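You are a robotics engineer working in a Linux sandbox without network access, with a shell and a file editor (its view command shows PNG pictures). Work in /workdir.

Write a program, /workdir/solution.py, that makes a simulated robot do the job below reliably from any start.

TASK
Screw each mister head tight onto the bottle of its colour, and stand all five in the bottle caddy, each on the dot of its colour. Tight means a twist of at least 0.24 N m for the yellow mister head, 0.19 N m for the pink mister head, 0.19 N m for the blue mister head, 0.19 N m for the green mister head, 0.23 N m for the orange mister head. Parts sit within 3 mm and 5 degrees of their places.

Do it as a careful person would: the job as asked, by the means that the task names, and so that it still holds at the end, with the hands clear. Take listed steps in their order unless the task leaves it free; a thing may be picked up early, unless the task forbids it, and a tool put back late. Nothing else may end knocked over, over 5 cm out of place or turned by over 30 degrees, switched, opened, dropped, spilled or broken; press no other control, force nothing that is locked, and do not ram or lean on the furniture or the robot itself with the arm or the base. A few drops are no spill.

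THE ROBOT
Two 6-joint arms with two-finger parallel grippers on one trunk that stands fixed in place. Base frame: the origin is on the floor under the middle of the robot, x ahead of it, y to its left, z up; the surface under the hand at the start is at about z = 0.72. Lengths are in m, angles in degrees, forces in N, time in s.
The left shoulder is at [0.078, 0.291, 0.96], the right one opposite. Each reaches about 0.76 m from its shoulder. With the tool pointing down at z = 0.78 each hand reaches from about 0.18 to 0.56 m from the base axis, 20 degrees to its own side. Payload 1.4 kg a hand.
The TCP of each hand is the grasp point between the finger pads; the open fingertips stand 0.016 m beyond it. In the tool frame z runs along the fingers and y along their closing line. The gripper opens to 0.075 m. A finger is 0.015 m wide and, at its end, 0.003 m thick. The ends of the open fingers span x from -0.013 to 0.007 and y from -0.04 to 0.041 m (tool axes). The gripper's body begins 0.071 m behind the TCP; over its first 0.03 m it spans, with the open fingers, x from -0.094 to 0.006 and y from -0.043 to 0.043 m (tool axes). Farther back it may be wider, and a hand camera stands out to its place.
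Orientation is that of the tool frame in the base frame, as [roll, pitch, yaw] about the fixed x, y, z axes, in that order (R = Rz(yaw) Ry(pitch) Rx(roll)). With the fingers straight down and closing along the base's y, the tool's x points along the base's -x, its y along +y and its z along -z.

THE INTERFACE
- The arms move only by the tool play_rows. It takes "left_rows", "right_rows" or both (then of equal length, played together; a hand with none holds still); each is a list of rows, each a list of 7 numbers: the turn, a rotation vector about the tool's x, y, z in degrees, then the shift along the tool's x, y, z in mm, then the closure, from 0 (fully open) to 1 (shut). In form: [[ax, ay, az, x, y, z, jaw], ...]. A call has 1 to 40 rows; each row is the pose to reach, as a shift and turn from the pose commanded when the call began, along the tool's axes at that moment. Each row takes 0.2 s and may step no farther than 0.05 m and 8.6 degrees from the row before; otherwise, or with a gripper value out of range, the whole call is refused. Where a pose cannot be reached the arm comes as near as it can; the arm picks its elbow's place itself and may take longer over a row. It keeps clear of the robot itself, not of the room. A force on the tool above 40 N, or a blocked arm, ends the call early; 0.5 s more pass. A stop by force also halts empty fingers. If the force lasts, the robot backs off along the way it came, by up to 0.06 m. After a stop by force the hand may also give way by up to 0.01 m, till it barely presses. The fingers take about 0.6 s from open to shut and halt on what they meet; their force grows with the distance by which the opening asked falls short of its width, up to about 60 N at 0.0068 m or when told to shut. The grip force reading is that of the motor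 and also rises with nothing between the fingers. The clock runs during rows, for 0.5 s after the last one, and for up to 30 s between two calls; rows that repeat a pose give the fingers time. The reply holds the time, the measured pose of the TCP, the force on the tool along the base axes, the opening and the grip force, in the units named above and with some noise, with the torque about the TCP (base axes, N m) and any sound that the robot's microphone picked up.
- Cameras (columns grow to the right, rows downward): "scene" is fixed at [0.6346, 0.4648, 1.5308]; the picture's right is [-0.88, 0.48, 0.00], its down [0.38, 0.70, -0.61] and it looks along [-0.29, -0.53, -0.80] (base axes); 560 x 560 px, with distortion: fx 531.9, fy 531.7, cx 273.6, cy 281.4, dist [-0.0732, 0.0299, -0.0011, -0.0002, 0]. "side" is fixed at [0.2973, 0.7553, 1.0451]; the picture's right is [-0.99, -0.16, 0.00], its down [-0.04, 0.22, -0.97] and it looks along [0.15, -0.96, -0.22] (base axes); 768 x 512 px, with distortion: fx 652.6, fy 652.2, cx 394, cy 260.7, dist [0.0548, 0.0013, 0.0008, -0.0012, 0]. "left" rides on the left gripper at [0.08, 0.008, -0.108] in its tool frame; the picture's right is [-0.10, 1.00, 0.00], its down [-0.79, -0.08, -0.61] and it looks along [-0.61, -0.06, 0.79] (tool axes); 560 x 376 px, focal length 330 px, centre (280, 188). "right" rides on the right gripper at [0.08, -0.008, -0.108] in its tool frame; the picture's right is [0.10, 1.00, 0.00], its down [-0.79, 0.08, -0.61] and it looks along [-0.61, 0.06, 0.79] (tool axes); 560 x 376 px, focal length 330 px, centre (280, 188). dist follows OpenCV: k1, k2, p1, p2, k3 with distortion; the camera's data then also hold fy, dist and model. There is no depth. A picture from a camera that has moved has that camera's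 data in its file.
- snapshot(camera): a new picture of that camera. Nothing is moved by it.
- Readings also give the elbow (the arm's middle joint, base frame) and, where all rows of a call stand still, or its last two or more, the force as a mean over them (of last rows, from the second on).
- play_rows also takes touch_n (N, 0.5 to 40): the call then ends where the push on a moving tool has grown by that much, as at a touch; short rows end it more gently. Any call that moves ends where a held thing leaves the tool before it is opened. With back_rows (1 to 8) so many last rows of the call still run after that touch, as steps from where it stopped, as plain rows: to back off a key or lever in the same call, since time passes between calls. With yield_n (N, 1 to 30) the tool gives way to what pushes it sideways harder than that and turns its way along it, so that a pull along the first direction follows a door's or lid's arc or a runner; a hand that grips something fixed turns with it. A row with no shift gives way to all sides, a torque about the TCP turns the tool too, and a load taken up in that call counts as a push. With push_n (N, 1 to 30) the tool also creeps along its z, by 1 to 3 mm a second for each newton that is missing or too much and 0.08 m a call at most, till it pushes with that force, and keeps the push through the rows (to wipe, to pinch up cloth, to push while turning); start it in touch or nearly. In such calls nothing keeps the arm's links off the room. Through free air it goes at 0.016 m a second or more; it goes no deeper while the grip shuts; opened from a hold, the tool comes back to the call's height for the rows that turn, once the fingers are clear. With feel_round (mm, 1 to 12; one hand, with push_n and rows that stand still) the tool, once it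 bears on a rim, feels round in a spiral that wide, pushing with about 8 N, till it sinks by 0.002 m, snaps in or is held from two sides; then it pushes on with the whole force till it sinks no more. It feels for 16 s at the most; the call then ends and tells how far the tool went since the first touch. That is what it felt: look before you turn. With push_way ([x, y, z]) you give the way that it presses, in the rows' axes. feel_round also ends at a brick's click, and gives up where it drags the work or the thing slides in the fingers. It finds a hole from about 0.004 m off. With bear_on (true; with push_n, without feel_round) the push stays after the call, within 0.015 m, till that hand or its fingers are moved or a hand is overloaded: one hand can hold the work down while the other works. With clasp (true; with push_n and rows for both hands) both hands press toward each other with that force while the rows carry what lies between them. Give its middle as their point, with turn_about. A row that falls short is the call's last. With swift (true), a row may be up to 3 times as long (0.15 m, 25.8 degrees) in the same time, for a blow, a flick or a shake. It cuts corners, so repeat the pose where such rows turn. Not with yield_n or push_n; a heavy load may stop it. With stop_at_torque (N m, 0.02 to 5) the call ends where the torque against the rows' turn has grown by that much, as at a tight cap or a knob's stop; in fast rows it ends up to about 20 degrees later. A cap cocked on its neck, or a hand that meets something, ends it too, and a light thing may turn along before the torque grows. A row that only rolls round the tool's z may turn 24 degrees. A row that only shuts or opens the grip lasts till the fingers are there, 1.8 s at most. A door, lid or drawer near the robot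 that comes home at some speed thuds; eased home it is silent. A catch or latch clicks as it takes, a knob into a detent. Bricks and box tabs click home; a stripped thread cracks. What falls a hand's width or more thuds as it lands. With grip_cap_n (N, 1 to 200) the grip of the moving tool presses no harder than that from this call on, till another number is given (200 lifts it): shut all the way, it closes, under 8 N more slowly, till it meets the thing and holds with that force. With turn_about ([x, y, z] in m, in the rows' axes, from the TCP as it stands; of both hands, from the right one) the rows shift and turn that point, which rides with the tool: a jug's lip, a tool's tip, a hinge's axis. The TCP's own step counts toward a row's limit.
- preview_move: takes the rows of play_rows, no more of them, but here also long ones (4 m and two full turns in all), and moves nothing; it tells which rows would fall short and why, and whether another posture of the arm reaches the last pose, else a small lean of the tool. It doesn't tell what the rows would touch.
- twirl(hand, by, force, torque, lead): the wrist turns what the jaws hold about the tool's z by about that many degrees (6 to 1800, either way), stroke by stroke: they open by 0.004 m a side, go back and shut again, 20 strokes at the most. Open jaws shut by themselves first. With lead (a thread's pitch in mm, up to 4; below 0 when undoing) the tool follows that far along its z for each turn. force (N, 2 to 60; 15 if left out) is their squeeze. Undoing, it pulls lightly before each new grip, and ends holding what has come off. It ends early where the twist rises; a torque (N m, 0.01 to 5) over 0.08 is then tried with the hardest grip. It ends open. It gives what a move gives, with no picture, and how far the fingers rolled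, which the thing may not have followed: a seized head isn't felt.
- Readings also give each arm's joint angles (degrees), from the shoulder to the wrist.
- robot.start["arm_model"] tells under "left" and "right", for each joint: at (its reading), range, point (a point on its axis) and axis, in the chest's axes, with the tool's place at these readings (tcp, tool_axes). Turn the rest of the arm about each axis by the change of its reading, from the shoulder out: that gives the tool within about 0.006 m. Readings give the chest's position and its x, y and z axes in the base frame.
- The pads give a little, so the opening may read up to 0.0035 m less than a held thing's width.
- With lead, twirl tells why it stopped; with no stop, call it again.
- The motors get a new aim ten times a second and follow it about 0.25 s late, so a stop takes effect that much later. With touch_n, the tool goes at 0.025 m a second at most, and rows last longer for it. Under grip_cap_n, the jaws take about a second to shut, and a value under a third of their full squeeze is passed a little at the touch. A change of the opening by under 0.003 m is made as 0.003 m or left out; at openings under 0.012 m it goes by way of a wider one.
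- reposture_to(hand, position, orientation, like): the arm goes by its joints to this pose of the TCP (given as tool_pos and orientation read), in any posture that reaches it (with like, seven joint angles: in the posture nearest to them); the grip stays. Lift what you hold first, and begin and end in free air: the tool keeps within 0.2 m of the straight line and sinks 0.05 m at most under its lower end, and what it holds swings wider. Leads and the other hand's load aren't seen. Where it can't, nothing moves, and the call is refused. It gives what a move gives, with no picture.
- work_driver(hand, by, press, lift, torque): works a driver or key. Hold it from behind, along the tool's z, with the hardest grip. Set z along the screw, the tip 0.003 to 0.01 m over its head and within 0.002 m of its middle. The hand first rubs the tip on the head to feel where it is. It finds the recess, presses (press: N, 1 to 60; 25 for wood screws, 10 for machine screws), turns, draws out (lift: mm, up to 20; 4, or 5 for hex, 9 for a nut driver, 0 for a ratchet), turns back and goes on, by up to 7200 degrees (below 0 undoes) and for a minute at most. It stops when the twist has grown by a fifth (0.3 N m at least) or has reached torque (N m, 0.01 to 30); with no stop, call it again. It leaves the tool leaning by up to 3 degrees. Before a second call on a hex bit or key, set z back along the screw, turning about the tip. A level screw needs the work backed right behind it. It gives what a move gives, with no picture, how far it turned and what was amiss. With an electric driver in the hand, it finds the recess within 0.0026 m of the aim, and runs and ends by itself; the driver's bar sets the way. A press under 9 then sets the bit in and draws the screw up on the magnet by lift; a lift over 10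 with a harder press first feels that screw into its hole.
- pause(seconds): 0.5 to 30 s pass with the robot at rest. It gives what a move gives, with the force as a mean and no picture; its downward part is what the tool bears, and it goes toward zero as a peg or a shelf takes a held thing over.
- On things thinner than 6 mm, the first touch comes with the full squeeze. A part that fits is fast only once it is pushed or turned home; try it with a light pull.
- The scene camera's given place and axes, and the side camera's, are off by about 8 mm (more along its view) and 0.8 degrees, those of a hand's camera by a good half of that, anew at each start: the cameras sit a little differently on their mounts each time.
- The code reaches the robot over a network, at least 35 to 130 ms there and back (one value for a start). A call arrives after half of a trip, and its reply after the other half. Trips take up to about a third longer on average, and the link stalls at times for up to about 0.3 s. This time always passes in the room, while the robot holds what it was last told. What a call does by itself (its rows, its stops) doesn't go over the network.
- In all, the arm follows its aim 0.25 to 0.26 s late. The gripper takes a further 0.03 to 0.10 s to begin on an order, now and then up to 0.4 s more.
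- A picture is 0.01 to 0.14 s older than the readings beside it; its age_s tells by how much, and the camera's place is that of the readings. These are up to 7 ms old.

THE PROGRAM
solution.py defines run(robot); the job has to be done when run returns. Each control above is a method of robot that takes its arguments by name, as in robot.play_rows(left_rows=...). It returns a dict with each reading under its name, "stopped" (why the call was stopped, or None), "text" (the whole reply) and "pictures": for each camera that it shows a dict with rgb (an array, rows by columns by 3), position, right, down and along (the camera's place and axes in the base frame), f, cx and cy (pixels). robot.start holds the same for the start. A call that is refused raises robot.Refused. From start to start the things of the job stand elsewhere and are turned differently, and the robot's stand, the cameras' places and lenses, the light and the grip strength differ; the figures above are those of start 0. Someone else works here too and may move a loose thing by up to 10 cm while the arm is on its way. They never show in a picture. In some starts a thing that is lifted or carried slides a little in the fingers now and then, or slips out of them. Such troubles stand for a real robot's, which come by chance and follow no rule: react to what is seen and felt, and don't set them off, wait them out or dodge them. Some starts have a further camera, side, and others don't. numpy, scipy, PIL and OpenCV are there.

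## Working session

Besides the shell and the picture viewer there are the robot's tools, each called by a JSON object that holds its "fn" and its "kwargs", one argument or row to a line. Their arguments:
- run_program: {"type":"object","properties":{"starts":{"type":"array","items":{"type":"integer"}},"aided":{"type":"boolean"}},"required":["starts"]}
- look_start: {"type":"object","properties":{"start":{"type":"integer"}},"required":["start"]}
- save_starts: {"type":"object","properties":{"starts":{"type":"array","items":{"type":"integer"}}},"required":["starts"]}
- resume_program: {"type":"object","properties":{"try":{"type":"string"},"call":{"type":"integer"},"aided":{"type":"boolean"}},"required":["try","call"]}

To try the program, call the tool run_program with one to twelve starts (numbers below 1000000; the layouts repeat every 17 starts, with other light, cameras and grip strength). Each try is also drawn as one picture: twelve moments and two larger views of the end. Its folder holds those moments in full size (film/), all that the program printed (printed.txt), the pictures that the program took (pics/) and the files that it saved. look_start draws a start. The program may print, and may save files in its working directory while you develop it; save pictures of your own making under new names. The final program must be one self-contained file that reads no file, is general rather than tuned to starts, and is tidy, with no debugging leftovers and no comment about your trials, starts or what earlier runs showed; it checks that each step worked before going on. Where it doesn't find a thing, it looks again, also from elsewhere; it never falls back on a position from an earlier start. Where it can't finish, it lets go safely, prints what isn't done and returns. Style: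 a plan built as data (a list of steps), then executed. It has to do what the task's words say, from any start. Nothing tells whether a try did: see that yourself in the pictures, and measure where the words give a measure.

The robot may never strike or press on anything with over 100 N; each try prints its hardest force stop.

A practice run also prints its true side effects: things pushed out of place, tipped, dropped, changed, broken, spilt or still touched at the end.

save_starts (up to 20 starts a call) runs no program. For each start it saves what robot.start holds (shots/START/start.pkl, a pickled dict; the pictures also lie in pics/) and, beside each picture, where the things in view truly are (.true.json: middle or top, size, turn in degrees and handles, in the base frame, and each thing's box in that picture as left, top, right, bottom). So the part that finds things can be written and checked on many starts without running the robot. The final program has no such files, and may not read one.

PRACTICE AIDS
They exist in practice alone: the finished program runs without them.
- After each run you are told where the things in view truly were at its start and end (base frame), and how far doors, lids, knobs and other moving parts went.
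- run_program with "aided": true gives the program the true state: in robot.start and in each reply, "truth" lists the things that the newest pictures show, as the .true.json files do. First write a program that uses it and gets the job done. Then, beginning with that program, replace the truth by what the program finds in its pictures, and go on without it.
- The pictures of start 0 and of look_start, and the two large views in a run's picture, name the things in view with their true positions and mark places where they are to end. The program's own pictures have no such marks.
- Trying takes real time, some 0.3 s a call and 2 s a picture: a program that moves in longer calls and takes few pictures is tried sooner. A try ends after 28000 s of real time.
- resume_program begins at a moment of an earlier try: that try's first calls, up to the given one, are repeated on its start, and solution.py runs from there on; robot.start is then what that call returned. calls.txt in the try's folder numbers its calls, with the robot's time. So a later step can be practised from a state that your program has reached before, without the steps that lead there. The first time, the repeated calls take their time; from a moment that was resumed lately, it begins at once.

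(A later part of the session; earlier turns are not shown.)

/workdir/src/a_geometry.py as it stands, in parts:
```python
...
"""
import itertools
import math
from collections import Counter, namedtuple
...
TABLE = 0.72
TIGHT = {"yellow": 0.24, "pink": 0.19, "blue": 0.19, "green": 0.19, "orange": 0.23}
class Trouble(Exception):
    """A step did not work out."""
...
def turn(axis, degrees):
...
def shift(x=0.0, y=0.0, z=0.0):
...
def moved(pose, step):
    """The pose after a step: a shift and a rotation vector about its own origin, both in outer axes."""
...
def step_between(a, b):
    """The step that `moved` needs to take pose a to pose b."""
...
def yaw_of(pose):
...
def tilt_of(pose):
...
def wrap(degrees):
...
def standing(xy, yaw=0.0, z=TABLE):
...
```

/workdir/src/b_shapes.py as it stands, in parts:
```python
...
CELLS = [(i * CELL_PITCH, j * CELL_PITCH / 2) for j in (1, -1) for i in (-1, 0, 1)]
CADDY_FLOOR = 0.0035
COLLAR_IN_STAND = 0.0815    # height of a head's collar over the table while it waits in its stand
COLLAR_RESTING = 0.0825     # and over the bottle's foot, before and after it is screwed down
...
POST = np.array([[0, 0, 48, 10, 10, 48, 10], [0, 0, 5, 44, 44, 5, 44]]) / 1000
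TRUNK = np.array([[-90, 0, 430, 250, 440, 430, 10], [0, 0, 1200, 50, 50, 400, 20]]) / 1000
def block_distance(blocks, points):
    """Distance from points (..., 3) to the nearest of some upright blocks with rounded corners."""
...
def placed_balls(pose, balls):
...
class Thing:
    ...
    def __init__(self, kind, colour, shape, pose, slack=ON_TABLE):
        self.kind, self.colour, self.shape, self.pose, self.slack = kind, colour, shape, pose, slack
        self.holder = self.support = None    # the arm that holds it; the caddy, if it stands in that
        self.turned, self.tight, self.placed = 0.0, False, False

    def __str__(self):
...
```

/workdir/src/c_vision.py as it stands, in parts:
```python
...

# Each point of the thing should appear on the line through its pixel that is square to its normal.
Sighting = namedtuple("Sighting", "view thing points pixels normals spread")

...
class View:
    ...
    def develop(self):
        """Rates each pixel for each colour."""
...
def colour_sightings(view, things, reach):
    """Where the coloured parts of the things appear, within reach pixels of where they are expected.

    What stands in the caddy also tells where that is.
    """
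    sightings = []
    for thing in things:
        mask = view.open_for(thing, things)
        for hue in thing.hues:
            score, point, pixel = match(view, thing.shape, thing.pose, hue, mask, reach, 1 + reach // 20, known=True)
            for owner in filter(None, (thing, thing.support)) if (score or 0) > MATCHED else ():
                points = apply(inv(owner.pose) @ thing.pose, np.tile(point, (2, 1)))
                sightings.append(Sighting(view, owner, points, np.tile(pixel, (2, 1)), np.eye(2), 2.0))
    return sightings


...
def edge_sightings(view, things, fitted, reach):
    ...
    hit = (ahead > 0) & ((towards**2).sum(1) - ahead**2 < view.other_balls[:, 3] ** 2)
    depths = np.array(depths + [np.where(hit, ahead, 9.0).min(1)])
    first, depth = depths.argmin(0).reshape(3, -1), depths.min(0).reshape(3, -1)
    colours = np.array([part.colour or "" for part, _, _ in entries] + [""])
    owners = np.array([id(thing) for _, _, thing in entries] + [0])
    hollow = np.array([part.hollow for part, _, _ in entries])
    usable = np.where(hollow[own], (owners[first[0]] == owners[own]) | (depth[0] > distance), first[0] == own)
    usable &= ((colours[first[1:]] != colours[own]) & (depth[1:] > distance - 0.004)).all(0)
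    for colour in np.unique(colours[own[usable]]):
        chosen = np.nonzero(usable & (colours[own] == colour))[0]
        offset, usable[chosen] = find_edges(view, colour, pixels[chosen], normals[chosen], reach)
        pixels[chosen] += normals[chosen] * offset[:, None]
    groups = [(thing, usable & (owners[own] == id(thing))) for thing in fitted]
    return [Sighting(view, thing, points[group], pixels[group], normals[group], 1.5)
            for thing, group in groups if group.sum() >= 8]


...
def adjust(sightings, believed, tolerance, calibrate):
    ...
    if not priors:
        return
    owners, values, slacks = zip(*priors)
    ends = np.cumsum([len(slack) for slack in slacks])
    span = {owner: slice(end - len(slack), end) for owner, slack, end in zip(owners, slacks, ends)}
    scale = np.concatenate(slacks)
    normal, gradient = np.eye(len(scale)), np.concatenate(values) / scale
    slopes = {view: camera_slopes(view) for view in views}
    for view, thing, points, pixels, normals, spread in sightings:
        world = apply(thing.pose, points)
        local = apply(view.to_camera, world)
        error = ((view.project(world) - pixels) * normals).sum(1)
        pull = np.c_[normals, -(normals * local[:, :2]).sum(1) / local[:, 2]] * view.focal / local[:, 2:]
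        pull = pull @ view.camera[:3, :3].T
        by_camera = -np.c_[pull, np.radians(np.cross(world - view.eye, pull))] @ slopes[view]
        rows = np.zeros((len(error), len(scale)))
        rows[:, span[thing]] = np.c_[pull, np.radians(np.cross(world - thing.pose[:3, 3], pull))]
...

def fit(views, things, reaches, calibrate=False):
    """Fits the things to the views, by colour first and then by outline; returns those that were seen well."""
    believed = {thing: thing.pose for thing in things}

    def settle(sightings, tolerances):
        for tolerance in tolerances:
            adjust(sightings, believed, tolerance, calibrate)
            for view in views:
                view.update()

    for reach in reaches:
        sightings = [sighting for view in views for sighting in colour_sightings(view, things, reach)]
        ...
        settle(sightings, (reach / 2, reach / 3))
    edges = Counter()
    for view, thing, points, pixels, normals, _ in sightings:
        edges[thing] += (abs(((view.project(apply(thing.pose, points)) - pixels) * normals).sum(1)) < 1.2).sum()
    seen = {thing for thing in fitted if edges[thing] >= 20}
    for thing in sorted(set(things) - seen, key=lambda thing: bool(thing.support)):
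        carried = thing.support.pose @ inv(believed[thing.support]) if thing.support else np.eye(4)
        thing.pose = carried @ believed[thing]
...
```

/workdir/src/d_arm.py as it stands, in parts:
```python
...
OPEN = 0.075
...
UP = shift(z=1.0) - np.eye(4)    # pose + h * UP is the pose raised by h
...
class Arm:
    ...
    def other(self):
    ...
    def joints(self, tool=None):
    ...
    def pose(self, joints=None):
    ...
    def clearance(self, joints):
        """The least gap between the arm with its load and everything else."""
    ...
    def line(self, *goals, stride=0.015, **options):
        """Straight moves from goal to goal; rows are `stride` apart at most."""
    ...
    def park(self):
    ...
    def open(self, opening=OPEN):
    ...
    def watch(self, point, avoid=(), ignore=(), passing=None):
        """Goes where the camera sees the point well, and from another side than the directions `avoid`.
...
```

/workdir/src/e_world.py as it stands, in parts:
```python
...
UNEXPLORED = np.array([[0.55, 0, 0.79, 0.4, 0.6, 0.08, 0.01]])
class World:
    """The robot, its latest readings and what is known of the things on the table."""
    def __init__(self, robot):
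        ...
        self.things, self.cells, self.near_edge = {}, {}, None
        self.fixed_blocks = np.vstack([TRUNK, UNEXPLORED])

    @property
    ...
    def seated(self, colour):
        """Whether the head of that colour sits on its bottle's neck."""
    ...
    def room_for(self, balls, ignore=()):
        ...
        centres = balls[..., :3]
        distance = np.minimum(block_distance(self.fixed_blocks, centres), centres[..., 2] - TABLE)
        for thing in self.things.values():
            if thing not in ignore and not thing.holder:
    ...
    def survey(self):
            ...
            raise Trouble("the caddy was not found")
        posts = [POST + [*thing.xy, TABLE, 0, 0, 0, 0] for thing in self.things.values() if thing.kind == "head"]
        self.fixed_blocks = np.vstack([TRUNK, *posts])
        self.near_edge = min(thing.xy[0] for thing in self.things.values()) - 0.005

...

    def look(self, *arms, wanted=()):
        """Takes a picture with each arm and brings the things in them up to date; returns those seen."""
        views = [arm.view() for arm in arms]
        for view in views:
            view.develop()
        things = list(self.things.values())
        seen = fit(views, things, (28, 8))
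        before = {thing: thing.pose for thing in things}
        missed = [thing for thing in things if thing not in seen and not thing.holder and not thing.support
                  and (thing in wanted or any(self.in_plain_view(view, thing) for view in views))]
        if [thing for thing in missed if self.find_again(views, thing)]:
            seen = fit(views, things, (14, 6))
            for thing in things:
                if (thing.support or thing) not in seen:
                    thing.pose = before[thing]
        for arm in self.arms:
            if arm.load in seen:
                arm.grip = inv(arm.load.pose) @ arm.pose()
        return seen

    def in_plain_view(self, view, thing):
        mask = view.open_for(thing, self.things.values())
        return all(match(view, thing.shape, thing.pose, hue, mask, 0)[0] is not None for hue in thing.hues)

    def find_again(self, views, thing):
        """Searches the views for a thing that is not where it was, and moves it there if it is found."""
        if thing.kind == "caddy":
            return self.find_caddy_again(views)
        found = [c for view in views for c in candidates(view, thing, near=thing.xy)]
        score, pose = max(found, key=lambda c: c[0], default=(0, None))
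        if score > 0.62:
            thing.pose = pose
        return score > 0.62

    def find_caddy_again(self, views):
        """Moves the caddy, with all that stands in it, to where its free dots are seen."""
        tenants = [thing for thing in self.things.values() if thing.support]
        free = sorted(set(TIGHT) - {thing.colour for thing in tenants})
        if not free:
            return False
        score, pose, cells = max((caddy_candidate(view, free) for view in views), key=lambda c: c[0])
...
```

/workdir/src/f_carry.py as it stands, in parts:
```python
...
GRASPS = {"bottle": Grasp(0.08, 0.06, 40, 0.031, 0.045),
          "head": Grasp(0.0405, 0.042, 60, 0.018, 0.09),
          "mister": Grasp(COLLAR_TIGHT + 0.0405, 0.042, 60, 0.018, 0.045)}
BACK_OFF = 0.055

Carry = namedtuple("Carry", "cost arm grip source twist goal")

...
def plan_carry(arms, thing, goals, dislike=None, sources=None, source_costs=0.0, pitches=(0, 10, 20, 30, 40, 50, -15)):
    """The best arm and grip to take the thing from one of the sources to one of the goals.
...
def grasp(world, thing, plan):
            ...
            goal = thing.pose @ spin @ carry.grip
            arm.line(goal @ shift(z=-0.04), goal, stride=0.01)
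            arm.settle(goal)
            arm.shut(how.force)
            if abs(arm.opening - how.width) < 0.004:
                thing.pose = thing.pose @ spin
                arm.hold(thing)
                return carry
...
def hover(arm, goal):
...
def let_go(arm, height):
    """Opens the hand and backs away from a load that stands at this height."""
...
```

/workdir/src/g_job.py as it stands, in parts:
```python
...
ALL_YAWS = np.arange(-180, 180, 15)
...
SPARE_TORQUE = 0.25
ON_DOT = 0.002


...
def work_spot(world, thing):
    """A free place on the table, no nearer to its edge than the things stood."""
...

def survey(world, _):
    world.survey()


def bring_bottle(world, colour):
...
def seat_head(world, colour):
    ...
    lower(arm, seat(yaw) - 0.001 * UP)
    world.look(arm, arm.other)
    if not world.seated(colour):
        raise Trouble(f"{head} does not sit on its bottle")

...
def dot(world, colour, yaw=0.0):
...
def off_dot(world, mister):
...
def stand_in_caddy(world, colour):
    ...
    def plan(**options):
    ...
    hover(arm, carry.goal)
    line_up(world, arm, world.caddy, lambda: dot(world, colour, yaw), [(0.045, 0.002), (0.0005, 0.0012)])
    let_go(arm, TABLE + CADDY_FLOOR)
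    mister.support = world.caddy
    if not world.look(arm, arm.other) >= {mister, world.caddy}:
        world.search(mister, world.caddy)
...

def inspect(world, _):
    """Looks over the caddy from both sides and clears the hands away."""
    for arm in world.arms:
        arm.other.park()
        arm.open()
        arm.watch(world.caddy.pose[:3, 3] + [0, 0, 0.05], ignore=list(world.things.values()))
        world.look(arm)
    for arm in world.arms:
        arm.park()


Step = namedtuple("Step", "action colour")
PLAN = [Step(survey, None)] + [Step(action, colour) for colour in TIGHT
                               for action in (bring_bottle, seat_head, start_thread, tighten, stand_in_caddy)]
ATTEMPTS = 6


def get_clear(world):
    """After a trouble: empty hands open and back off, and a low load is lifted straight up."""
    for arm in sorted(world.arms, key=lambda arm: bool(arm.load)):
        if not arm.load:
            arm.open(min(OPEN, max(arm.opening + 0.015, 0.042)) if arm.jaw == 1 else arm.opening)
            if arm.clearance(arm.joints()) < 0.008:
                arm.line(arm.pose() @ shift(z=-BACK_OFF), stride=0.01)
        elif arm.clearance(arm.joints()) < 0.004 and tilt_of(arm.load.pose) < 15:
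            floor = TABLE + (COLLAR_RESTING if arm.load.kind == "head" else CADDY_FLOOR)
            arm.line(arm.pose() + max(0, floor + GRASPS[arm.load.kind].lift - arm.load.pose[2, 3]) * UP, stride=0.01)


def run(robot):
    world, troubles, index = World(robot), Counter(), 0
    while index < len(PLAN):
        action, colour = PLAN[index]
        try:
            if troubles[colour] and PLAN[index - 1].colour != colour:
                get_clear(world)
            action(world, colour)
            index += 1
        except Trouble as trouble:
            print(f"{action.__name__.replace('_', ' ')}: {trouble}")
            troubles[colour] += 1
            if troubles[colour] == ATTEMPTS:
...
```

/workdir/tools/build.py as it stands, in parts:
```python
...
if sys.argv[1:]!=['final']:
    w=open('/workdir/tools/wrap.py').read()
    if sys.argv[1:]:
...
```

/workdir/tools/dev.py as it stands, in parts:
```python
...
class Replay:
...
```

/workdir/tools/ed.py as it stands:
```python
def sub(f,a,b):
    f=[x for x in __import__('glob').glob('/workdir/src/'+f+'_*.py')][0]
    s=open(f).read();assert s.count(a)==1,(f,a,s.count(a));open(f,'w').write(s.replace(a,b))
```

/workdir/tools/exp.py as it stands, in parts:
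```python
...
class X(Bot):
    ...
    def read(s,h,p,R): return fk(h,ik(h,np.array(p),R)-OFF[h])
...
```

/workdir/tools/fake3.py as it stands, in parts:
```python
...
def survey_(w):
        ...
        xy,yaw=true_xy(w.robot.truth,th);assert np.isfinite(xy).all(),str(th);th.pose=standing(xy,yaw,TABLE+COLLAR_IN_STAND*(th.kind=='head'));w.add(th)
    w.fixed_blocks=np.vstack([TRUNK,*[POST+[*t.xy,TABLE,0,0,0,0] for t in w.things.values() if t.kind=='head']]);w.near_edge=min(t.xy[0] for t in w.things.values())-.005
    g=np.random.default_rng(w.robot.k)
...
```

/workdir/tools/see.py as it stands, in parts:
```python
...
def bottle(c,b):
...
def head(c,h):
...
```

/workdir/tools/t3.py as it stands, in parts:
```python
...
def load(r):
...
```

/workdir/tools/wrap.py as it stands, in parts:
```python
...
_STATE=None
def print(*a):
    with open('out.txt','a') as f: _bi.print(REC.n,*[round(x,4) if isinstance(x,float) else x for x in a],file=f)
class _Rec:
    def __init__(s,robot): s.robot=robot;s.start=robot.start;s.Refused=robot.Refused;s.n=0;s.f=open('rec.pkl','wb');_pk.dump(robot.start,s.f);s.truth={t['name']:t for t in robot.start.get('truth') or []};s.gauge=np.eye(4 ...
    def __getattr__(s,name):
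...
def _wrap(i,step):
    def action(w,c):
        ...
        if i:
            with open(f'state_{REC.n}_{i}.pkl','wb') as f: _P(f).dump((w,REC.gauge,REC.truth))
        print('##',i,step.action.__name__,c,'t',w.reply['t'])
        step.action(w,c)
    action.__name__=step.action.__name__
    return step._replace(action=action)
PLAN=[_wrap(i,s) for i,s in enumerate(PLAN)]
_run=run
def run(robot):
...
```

View /workdir/out/a.png

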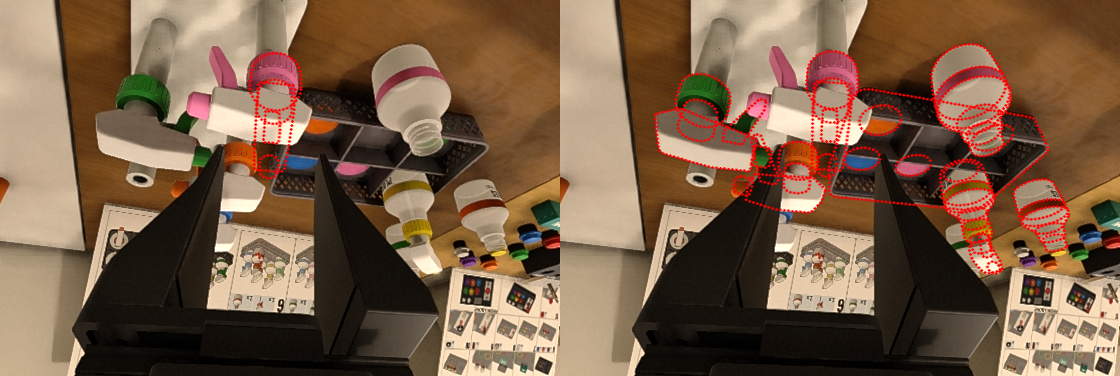

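```bash
cd /workdir; cat > /tmp/e.py <<'EOF'
exec(open('/workdir/tools/ed.py').read())
sub('c','''# Each point of the thing should appear on the line through its pixel that is square to its normal.
Sighting = namedtuple("Sighting", "view thing points pixels normals spread")''','''# Each point of the thing should appear on the line through its pixel that is square to its normal;
# `sought` is how many points of its outline were looked for.
Sighting = namedtuple("Sighting", "view thing points pixels normals spread sought")''')
sub('c','''np.eye(2), 2.0))''','''np.eye(2), 2.0, 0))''')
sub('c','''    for colour in np.unique(colours[own[usable]]):''','''    sought = Counter(owners[own[usable]])
    for colour in np.unique(colours[own[usable]]):''')
sub('c','''normals[group], 1.5)''','''normals[group], 1.5, sought[id(thing)])''')
sub('c','''    for view, thing, points, pixels, normals, spread in sightings:''','''    for view, thing, points, pixels, normals, spread, _ in sightings:''')
sub('c','''    edges = Counter()
    for view, thing, points, pixels, normals, _ in sightings:
''','''    edges, sought = Counter(), Counter()
    for view, thing, points, pixels, normals, _, count in sightings:
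        sought[thing] += count
''')
sub('c','''    seen = {thing for thing in fitted if edges[thing] >= 20}
''','''    seen = {thing for thing in fitted if edges[thing] >= 20}
    HOOK(views, seen, edges, sought, believed)
''')
EOF
python /tmp/e.py; cat > /tmp/q.py <<'EOF'
exec(open('/workdir/tools/dev.py').read())
import builtins
print=lambda *a:None
L=[]
def HOOK(views,seen,edges,sought,believed):
    for t in seen:
        k='bottle caddy' if t.kind=='caddy' else f'{t.colour} mister '+('bottle' if t.kind=='bottle' else 'head')
        tr=rb.truth.get(k)
        ye=0 if t.kind in('bottle','caddy') or not tr or tr['tilt']>10 else wrap(yaw_of(t.pose)-tr['yaw']-180)
        L.append((sys.argv[1],rb.n,sys._getframe(3).f_code.co_name,t.kind,t.colour,bool(t.holder),edges[t],sought[t],round(float(ye)),round(1000*min(norm(v.eye-t.pose[:3,3]) for v in views))))
_fa=World.find_again
def fa(w,views,t):
    b=t.pose;r=_fa(w,views,t)
    if r: builtins.print('refound',rb.n,t,(step_between(b,t.pose)*([1000]*3+[1]*3)).round())
    return r
World.find_again=fa
rb=Replay(sys.argv[1])
try: run(rb)
except End as e: builtins.print(e)
pickle.dump(L,open(f'/tmp/q_{sys.argv[1]}.pkl','wb'))
EOF
(timeout 280 python /tmp/q.py 017_start111; timeout 280 python /tmp/q.py 017_start117) & timeout 280 python /tmp/q.py 017_start110; timeout 280 python /tmp/q.py 017_start116; wait
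cat > /tmp/t.py <<'EOF'
import pickle,glob,numpy as np
L=[x for f in glob.glob('/tmp/q_*.pkl') for x in pickle.load(open(f,'rb'))]
for kind in('bottle','head','mister','caddy'):
    for near in(True,False):
        for bad in(False,True):
            q=[x[6]/x[7] for x in L if x[3]==kind and (x[9]<300)==near and (abs(x[8])>12)==bad]
            if q: print(kind,'near' if near else 'far','BAD' if bad else 'ok',len(q),np.percentile(q,[0,2,10,50,90,100]).round(2))
print([x[1:] for x in L if abs(x[8])>12][:14])
EOF
python /tmp/t.py
```

```text
refound 36 the orange head [  9. -14.  -0.  -0.  -0. -53.]
refound 60 the blue head [ 1.  1. -0.  0.  0.  3.]
refound 64 the blue head [ 2.  1. -0.  0.  0. -5.]
refound 64 the orange head [ 3. -3. -1.  0. -1.  1.]
refound 68 the blue head [ 1.  2. -0.  0.  0. -5.]
refound 68 the orange head [ 2. -1. -1. -0. -1. -7.]
refound 105 the pink head [  4.  -2.  -1.   0.  -1. -45.]
mismatch at 153: snapshot play_rows
refound 62 the blue head [   3.   -4.   -1.   -1.   -0. -114.]
refound 62 the green head [-1. -1. -0.  0.  1.  3.]
refound 66 the blue head [  3.  -5.  -1.  -1.  -0. -98.]
refound 66 the green head [-1. -2. -0.  0.  1.  3.]
refound 74 the pink head [ 4. -7.  0. -0. -1. 96.]
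refound 74 the blue head [   4.   -6.   -1.   -1.   -0. -114.]
refound 101 the green head [-0. -0. -0.  0.  0.  3.]
refound 107 the green head [-0. -0. -0.  0.  0.  3.]
mismatch at 161: snapshot play_rows
refound 61 the blue head [ 4. -2. -0.  1.  0. 39.]
refound 66 the blue head [ 0. -4. -0.  1. -0.  7.]
refound 70 the blue head [ 0. -3. -0.  1. -0.  7.]
refound 74 the blue head [ 0. -3. -0.  1. -0.  7.]
refound 88 the green head [ 1. -2. -0.  0.  0.  3.]
refound 128 the blue head [ 3.  3. -0.  1.  1. 95.]
refound 131 the blue head [ 1.  4. -0.  1.  1. 95.]
refound 135 the blue head [ 2.  3. -0.  1.  0. 63.]
refound 139 the blue head [ 2.  3. -0.  1.  0. 63.]
refound 142 the blue head [ 2.  4. -0.  1.  0. 63.]
refound 146 the blue head [ 2.  3. -0.  1.  0. 63.]
refound 149 the blue head [ 1.  4. -0.  1.  0. 63.]
refound 151 the blue head [ 1.  4. -0.  1.  0. 63.]
mismatch at 198: snapshot play_rows
refound 64 the pink head [ 1. -3. -0. -0. -0.  7.]
refound 64 the green head [-4. -3.  0.  0.  0. -5.]
refound 68 the blue head [   3.   -4.   -0.    0.    0. -107.]
refound 68 the green head [-2.  1.  0.  0.  0.  3.]
refound 72 the pink head [  1.  -3.   0.   0.   0. 103.]
refound 72 the blue head [  1.  -5.  -0.  -0.   0. -11.]
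refound 76 the blue head [ 1. -5. -0. -0.  0. -3.]
refound 174 the blue head [   3.   -3.   -0.    0.    0. -115.]
refound 178 the blue head [   3.   -4.   -0.    0.    0. -115.]
refound 182 the blue head [   5.   -7.   -0.    0.    0. -107.]
refound 187 the blue head [   5.   -7.   -0.    0.    0. -115.]
refound 192 the blue head [   4.   -6.   -0.    0.    0. -115.]
mismatch at 283: play_rows snapshot
bottle near ok 103 [0.6  0.67 0.74 0.85 0.96 0.99]
bottle far ok 311 [0.55 0.64 0.76 0.93 0.97 1.  ]
head near ok 173 [0.42 0.5  0.53 0.7  0.83 0.96]
head near BAD 9 [0.25 0.25 0.26 0.3  0.65 0.69]
head far ok 21 [0.55 0.55 0.58 0.65 0.71 0.79]
head far BAD 2 [0.17 0.17 0.21 0.37 0.53 0.57]
mister near ok 75 [0.54 0.55 0.67 0.84 0.88 0.91]
mister far ok 4 [0.8  0.8  0.81 0.86 0.92 0.94]
caddy near ok 76 [0.56 0.63 0.65 0.71 0.93 1.  ]
caddy far ok 62 [0.51 0.56 0.6  0.73 0.83 0.89]
[(74, 'seat_head', 'head', 'pink', False, np.int64(25), 39, 93, 195), (88, 'tighten', 'head', 'pink', False, np.int64(27), 162, 97, 328), (101, 'set_down', 'head', 'pink', False, np.int64(32), 120, 99, 257), (101, 'set_down', 'head', 'pink', False, np.int64(34), 122, 99, 256), (107, 'set_down', 'head', 'pink', False, np.int64(34), 123, 100, 258), (107, 'set_down', 'head', 'pink', False, np.int64(37), 123, 102, 258), (111, 'grasp', 'head', 'pink', False, np.int64(32), 130, 105, 261), (148, 'set_down', 'head', 'orange', False, np.int64(29), 42, -31, 278), (151, 'grasp', 'head', 'pink', False, np.int64(40), 95, 102, 215), (156, 'grasp', 'head', 'pink', False, np.int64(26), 71, 105, 215), (193, 'grasp', 'head', 'orange', False, np.int64(20), 35, -14, 377)]
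```

```bash
cd /workdir; grep -E "^(1[1-5][0-9]) " runs/017_start116/out.txt | cut -c1-150 | head -12;  python tools/calls.py 017_start116 128 142 | cut -c1-150; cat > tools/vec.py <<'EOF'
import glob,sys,numpy as np
V=np.array([[float(x) for x in l.split()[2:6]] for r in sys.argv[1:] for f in glob.glob(f'/workdir/runs/{r}*/out.txt') for l in open(f) if ' vec ' in l])
print(len(V),'measured',np.percentile(np.hypot(*V[:,:2].T),[50,90,100]).round(2),'true',np.percentile(np.hypot(*V[:,2:].T),[50,90,100]).round(2),'diff mean',(V[:,:2]-V[:,2:]).mean(0).round(2),'sd',(V[:,:2]-V[:,2:]).std(0).round(2))
EOF
python tools/vec.py 017
```

```text
111    set_down r ye-m d[0.3 -0.9 0. ] tilt 0.0 e[-0.4 -1. -0.2] e[0.2 -0.1 -1. ] T0
115    grasp l ye-m d[1.4 0.9 0. ] tilt 0.0 e[1. -0.1 -0.2] e[1.7 0.8 -1. ] T0
119    carry left  pitch 0 twist 0 cost 0.01 w 0.018 goal [0.424 0.108] heading 75
123    watch right 1.83 0 56 25 0.36
128    line_up lr -c d[-1.3 0. -0. ] e[0.1 1.1 -0. ] | ye-m* d[1.2 3.5 0.2] tilt 0.6 e[-0.1 0. 0.2] e[0. -0.6 -0.4] T0
131    line_up lr -c d[0.1 -0. -0. ] e[0.2 1.1 -0. ] | ye-m* d[0.2 0.3 0.2] tilt 0.3 e[0.2 0.1 -0.1] e[-0.7 -0.4 -0.8] T0
135    line_up lr -c d[1. 0.4 -0. ] e[1.2 1.5 -0. ] | ye-m* d[0.3 -0.7 0.9] tilt 0.6 e[1. 0.8 0.1] e[1. 0.6 0.2] T1
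139    line_up lr -c d[-0.3 -0.1 -0. ] e[0.9 1.4 -0. ] | ye-m* d[-0.1 -0.9 0.5] tilt 0.3 e[0.3 0.6 0.4] e[0.5 0.2 -0.4] T0
142    line_up lr -c d[-0. 0.2 -0. ] e[0.9 1.6 -0. ] | pi-h d[-5.3 2.4 -0. ] tilt 0.4 e[-3.6 4.3 0.5] T0 | ye-m* d[-0.7 0.1 -0.3] tilt 0.3 e[0.2 0.8 0
146    line_up lr -c d[-0. 0. -0.] e[0.8 1.6 -0. ] | ye-m* d[-0.1 -0.7 0.4] tilt 0.3 e[0.4 0.9 0.4] e[0.4 0.6 -0.5] T1
149    line_up lr -c d[0. -0. -0.] e[0.8 1.6 -0. ] | ye-m* d[0. -0.2 0. ] tilt 0.4 e[0.5 1. 0.3] e[0.6 0.8 0.4] T1
151    line_up lr -c d[0.5 0.2 -0. ] e[1.3 1.8 -0. ] | ye-m* d[0.5 0.1 0. ] tilt 0.5 e[1. 1.1 0.3] e[0.9 0.9 0.4] T1
128 snap right []
129 l 2 [ 0.4  0.5 -0.1  2.6  2.8  1.   1. ]  -> [423.9 107.2 886.1] [179.6, 0.9, -105.7] F [2.0, -0.4, -0.5] M [0.01, 0.0, 0.01] w 0.018 
130 snap left []
131 snap right []
132 l 6 [ 0.1  0.3 -0.3  1.1 -0.8 41.1  1. ]  -> [424.2 106.5 847. ] [-179.8, 0.5, -105.6] F [0.4, -0.6, 0.3] M [0.05, 0.02, 0.0] w 0.018 
133 l 3 [-0.5 -0.1 -0.2 -0.1 -0.1  6.1  1. ]  -> [424.1 107.  841.3] [-179.9, 0.3, -105.4] F [0.0, -0.4, -0.3] M [0.02, 0.01, 0.01] w 0.018 
134 snap left []
135 snap right []
136 l 2 [-0.5 -0.4 -0.2 -0.8 -1.   1.3  1. ]  -> [425.  106.7 840.2] [179.3, 0.5, -105.3] F [-1.3, 1.0, 1.9] M [0.08, -0.02, -0.01] w 0.018 
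137 l 2 [ 0.3 -0.2 -0.1 -0.8 -0.1  0.2  1. ]  -> [425.2 107.  840.2] [179.4, 0.6, -105.2] F [-1.4, 1.1, 2.7] M [0.05, 0.02, 0.03] w 0.018 
138 snap left []
139 snap right []
140 l 2 [ 0.3 -0.2 -0.1 -1.   0.3  0.7  1. ]  -> [425.4 107.4 840.3] [179.7, 0.5, -105.1] F [1.3, -0.4, 5.7] M [0.12, 0.01, 0.0] w 0.018 
141 snap left []
142 snap right []
46 measured [0.78 1.29 1.62] true [1.18 1.68 2.59] diff mean [-0.01  0.09] sd [0.51 0.64]
```

```bash
cd /workdir; cat > /tmp/e.py <<'EOF'
exec(open('/workdir/tools/ed.py').read())
sub('b','CADDY_FLOOR = 0.0035','CADDY_FLOOR = 0.004')
sub('b','''        self.turned, self.tight, self.placed = 0.0, False, False
''','''        self.taken_from, self.turned, self.tight, self.placed = None, 0.0, False, False
''')
sub('c','''    seen = {thing for thing in fitted if edges[thing] >= 20}
    HOOK(views, seen, edges, sought, believed)
''','''    seen = {thing for thing in fitted if edges[thing] >= max(least_edges, 0.45 * sought[thing])}
''')
sub('c','def fit(views, things, reaches, calibrate=False):','def fit(views, things, reaches, calibrate=False, least_edges=20):')
s=open('/workdir/src/e_world.py').read()
a=s.index("    def look(self");b=s.index("    def in_plain_view")
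s=s[:a]+'''    def look(self, *arms, wanted=()):
        """Takes a picture with each arm and returns the things seen in them.

        Those that are wanted or held are brought up to date, others only where they have been moved.
        """
        views = [arm.view() for arm in arms]
        for view in views:
            view.develop()
        things = list(self.things.values())
        before = {thing: thing.pose for thing in things}
        seen = fit(views, things, (28, 8))
        missed = [thing for thing in things if thing not in seen and not thing.holder and not thing.support and (
            thing in wanted or thing.kind != "head" and any(self.in_plain_view(view, thing) for view in views))]
        if [thing for thing in missed if self.find_again(views, thing)]:
            seen |= fit(views, things, (14, 6), least_edges=45)
        displaced = {thing for thing in seen if norm(thing.xy - before[thing][:2, 3]) > 0.015}
        updated = {thing for thing in seen if thing.holder or thing in wanted or thing in displaced}
        for thing in things:
            if thing not in updated and thing.support not in updated:
                thing.pose = before[thing]
        for thing in displaced & set(wanted):
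            if thing.kind == "head" and not thing.holder:
                self.follow_stand(thing, before[thing][:2, 3])
        for arm in self.arms:
            if arm.load in seen:
                arm.grip = inv(arm.load.pose) @ arm.pose()
        return seen

    def follow_stand(self, head, old_xy):
        """A head found away from its post has gone there with the stand and the heads still in it."""
        def on_post(xy):
            return norm(self.posts - xy, axis=1).min(initial=1) < 0.015

        if on_post(old_xy):
            for thing in self.things.values():
                if thing.kind == "head" and thing is not head and not thing.holder and on_post(thing.xy):
                    thing.pose = shift(*head.xy - old_xy) @ thing.pose
            self.posts = self.posts + head.xy - old_xy

'''+s[b:]
open('/workdir/src/e_world.py','w').write(s)
sub('e','''        self.fixed_blocks = np.vstack([TRUNK, UNEXPLORED])
''','''        self.fixed_blocks, self.posts = np.vstack([TRUNK, UNEXPLORED]), np.zeros((0, 2))
''')
sub('e','''        distance = np.minimum(block_distance(self.fixed_blocks, centres), centres[..., 2] - TABLE)
''','''        blocks = np.vstack([self.fixed_blocks, *(POST + [*xy, TABLE, 0, 0, 0, 0] for xy in self.posts)])
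        distance = np.minimum(block_distance(blocks, centres), centres[..., 2] - TABLE)
''')
sub('e','''        posts = [POST + [*thing.xy, TABLE, 0, 0, 0, 0] for thing in self.things.values() if thing.kind == "head"]
        self.fixed_blocks = np.vstack([TRUNK, *posts])
''','''        self.fixed_blocks = TRUNK
        self.posts = np.reshape([thing.xy for thing in self.things.values() if thing.kind == "head"], (-1, 2))
''')
sub('f','''            arm.line(goal @ shift(z=-0.04), goal, stride=0.01)
''','''            arm.line(goal @ shift(z=-0.04), goal, stride=0.01, touch_n=GUARD)
''')
sub('f','''                thing.pose = thing.pose @ spin
''','''                thing.pose = thing.taken_from = thing.pose @ spin
''')
sub('f','BACK_OFF = 0.055\n','BACK_OFF = 0.055\nGUARD = 18    # N of push that end a move toward a thing\n')
sub('g','''    if not world.seated(colour):
        raise Trouble(f"{head} does not''','''    if not world.seated(colour):
        raise Trouble(f"{head} does not''')
sub('g','''    world.look(arm, arm.other)
    if not world.seated''','''    world.look(arm, arm.other, wanted=[bottle])
    if not world.seated''')
sub('g','(0.0005, 0.0012)','(0.0012, 0.0014)')
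sub('g','''world.look(arm, arm.other) >= {mister, world.caddy}''','''world.look(arm, arm.other, wanted=[mister, world.caddy]) >= {mister, world.caddy}''')
sub('g','ON_DOT = 0.002\n','ON_DOT = 0.0022\n')
s=open('/workdir/src/g_job.py').read()
s=s[:s.index('def inspect')]+'''def inspect(world, _):
    """Looks at each mister in the caddy once more, since the hands have worked next to it."""
    unchecked, tried = {thing for thing in world.things.values() if thing.placed}, []
    for arm in world.arms * 2:
        if unchecked:
            arm.other.park()
            arm.open()
            middle = np.mean([mister.pose[:3, 3] for mister in unchecked], 0)
            tried.append(arm.watch(middle + [0, 0, 0.05], tried, [world.caddy, *unchecked]))
            seen = world.look(arm, wanted=[world.caddy, *unchecked])
            unchecked -= {mister for mister in seen if world.caddy in seen and mister in unchecked
                          and off_dot(world, mister) < ON_DOT + 0.0004}
    for mister in unchecked:
        mister.placed = False
    if unchecked:
        raise Trouble(", ".join(f"{mister} is not seen on its dot" for mister in unchecked))


def clear_hands(world, _):
    for arm in world.arms:
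        arm.park()


Step = namedtuple("Step", "action colour")
PLAN = [Step(survey, None),
        *(Step(action, colour) for colour in TIGHT
          for action in (bring_bottle, seat_head, start_thread, tighten, stand_in_caddy)),
        Step(inspect, None),
        Step(clear_hands, None)]
ATTEMPTS = 6


def get_clear(world):
    """After a trouble: empty hands open and back off, and a low load is lifted straight up."""
    for arm in sorted(world.arms, key=lambda arm: bool(arm.load)):
        if not arm.load:
            if arm.jaw == 1:
                arm.open(np.clip(arm.opening + 0.02, GRASPS["head"].opening, OPEN))
            if arm.clearance(arm.joints()) < 0.008:
                arm.line(arm.pose() @ shift(z=-BACK_OFF), stride=0.01)
        elif arm.clearance(arm.joints()) < 0.004 and tilt_of(arm.load.pose) < 15:
            floor = TABLE + (COLLAR_RESTING if arm.load.kind == "head" else CADDY_FLOOR)
            arm.line(arm.pose() + max(0, floor + GRASPS[arm.load.kind].lift - arm.load.pose[2, 3]) * UP, stride=0.01)


def put_away(world, arm):
    """Frees a hand: a head goes back to where it came from, anything else to a free place on the table."""
    thing = arm.load
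    with contextlib.suppress(Trouble):
        spots = standing(work_spot(world, thing), ALL_YAWS)
        hover(arm, thing.taken_from if thing.kind == "head" else plan_carry([arm], thing, spots).goal)
    with contextlib.suppress(Trouble):
        lowest = placed_balls(thing.pose, thing.shape.balls) @ [0, 0, 1, -1]
        arm.line(arm.pose() + (TABLE - lowest.min()) * UP, stride=0.008, touch_n=6)
    if arm.load:
        let_go(arm, thing.pose[2, 3])


def execute(world, plan):
    """Does the steps in turn. After a trouble it begins again, and each step skips what is done already.

    A colour that keeps failing is given up.
    """
    troubles, failed, index = Counter(), False, 0
    while index < len(plan):
        action, colour = plan[index]
        try:
            if failed:
                failed = False
                get_clear(world)
            if troubles[colour or action] < ATTEMPTS:
                action(world, colour)
            elif action is survey:
                return
            else:
                for arm in world.arms:
                    if arm.load and troubles[arm.load.colour] < 2 * ATTEMPTS:
                        put_away(world, arm)
            index += 1
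        except Trouble as trouble:
            print(f"{action.__name__.replace('_', ' ')}: {trouble}")
            troubles[colour or action] += 1
            failed, index = True, 0
'''+'''

def run(robot):
    world = World(robot)
    execute(world, PLAN)
    for colour in TIGHT:
        mister = world.things.get(("mister", colour))
        if not (mister and mister.tight):
            print(f"Not done: the {colour} head is not screwed tight onto its bottle.")
        if not (mister and mister.placed):
            print(f"Not done: the {colour} mister does not stand on its dot.")
'''
open('/workdir/src/g_job.py','w').write(s)
sub('a','import itertools\n','import contextlib\nimport itertools\n')
EOF
python /tmp/e.py
```

```text
(no output)
```

```bash
cd /workdir; cat > /tmp/e.py <<'EOF'
exec(open('/workdir/tools/ed.py').read())
s=open('/workdir/src/g_job.py').read()
a=s.index('def execute');b=s.index('def run(')
s=s[:a]+'''def execute(world, plan):
    """Does the steps in turn. After a trouble it begins again, and each step skips what is done already.

    A colour, or another step, that keeps failing is given up.
    """
    troubles, index = Counter(), 0
    while index < len(plan) and troubles[survey] < ATTEMPTS:
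        action, colour = plan[index]
        index += 1
        try:
            if troubles[colour or action] < ATTEMPTS:
                action(world, colour)
        except Trouble as trouble:
            print(f"{action.__name__.replace('_', ' ')}: {trouble}")
            troubles[colour or action] += 1
            index = 0
            with contextlib.suppress(Trouble):
                get_clear(world)
            for arm in world.arms:
                if arm.load and troubles[colour or action] == ATTEMPTS:
                    put_away(world, arm)


'''+s[b:]
s=s.replace('''    if arm.load:
        let_go(arm, thing.pose[2, 3])
''','''    with contextlib.suppress(Trouble):
        if arm.load:
            let_go(arm, thing.pose[2, 3])
''').replace('''def survey(world, _):
    world.survey()
''','''def survey(world, _):
    if world.near_edge is None:
        world.survey()
''')
open('/workdir/src/g_job.py','w').write(s)
s=open('/workdir/tools/wrap.py').read()
s=s.replace("        if i:\n            with open(f'state","        if i and not getattr(w,'skip',0):\n            with open(f'state")
s=s.replace('''        print('##',i,step.action.__name__,c,'t',w.reply['t'])
        step.action(w,c)
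''','''        REC.head=('##',i,step.action.__name__,c,'t',w.reply['t']);n=REC.n
        step.action(w,c)
        if REC.n==n and i: _os.remove(f'state_{n}_{i}.pkl')
''').replace(" and not getattr(w,'skip',0)","").replace("def print(*a):\n","def print(*a):\n    h,REC.head=REC.head,None\n    if h: print(*h)\n").replace("s.live=0","s.live=0;s.head=None")
s=s.replace("PLAN=[_wrap(i,s) for i,s in enumerate(PLAN)]","PLAN=[_wrap(i,s) for i,s in enumerate(PLAN)];survey=PLAN[0].action")
open('/workdir/tools/wrap.py','w').write(s)
s=open('/workdir/tools/fake3.py').read()
s=s.replace("w.fixed_blocks=np.vstack([TRUNK,*[POST+[*t.xy,TABLE,0,0,0,0] for t in w.things.values() if t.kind=='head']])","w.fixed_blocks=TRUNK;w.posts=np.array([t.xy for t in w.things.values() if t.kind=='head'])")
open('/workdir/tools/fake3.py','w').write(s)
EOF
python /tmp/e.py; timeout 400 python tools/fake3.py 3 7 && python tools/build.py
```

```text
3 calls 331 rows 2721 pics 110 cpu 15 
     bL0/0:0.0 hR15/0:0.2 mR*0/0:0.0 mL0/0:0.0 
     bL20/0:0.1 hR0/0:0.1 mR*0/0:0.0 mL10/0:0.1 
     bL0/0:0.0 hR30/-25:0.3 mR*0/0:0.0 mR*0/0:0.1 
     bL0/0:0.0 hR0/0:0.1 mR*0/0:0.0 mR*0/0:0.1 
     bL0/0:0.0 [hover m1 c17] hR20/0:0.2 mR*0/0:0.0 mR*0/0:0.0
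7 calls 326 rows 2633 pics 111 cpu 14 
     bL0/0:0.0 hR0/0:0.2 mR*0/0:0.0 mL0/0:0.0 
     bL30/0:0.2 hR0/0:0.1 mR*0/0:0.0 mL10/0:0.1 
     bL0/0:0.0 hR20/-25:0.2 mR*0/0:0.0 mR*0/0:0.3 
     bL0/0:0.0 hR0/0:0.1 mR*0/0:0.0 mL0/0:0.0 
     bL0/0:0.0 hR0/0:0.1 mR*0/0:0.0 mR*0/0:0.0
```

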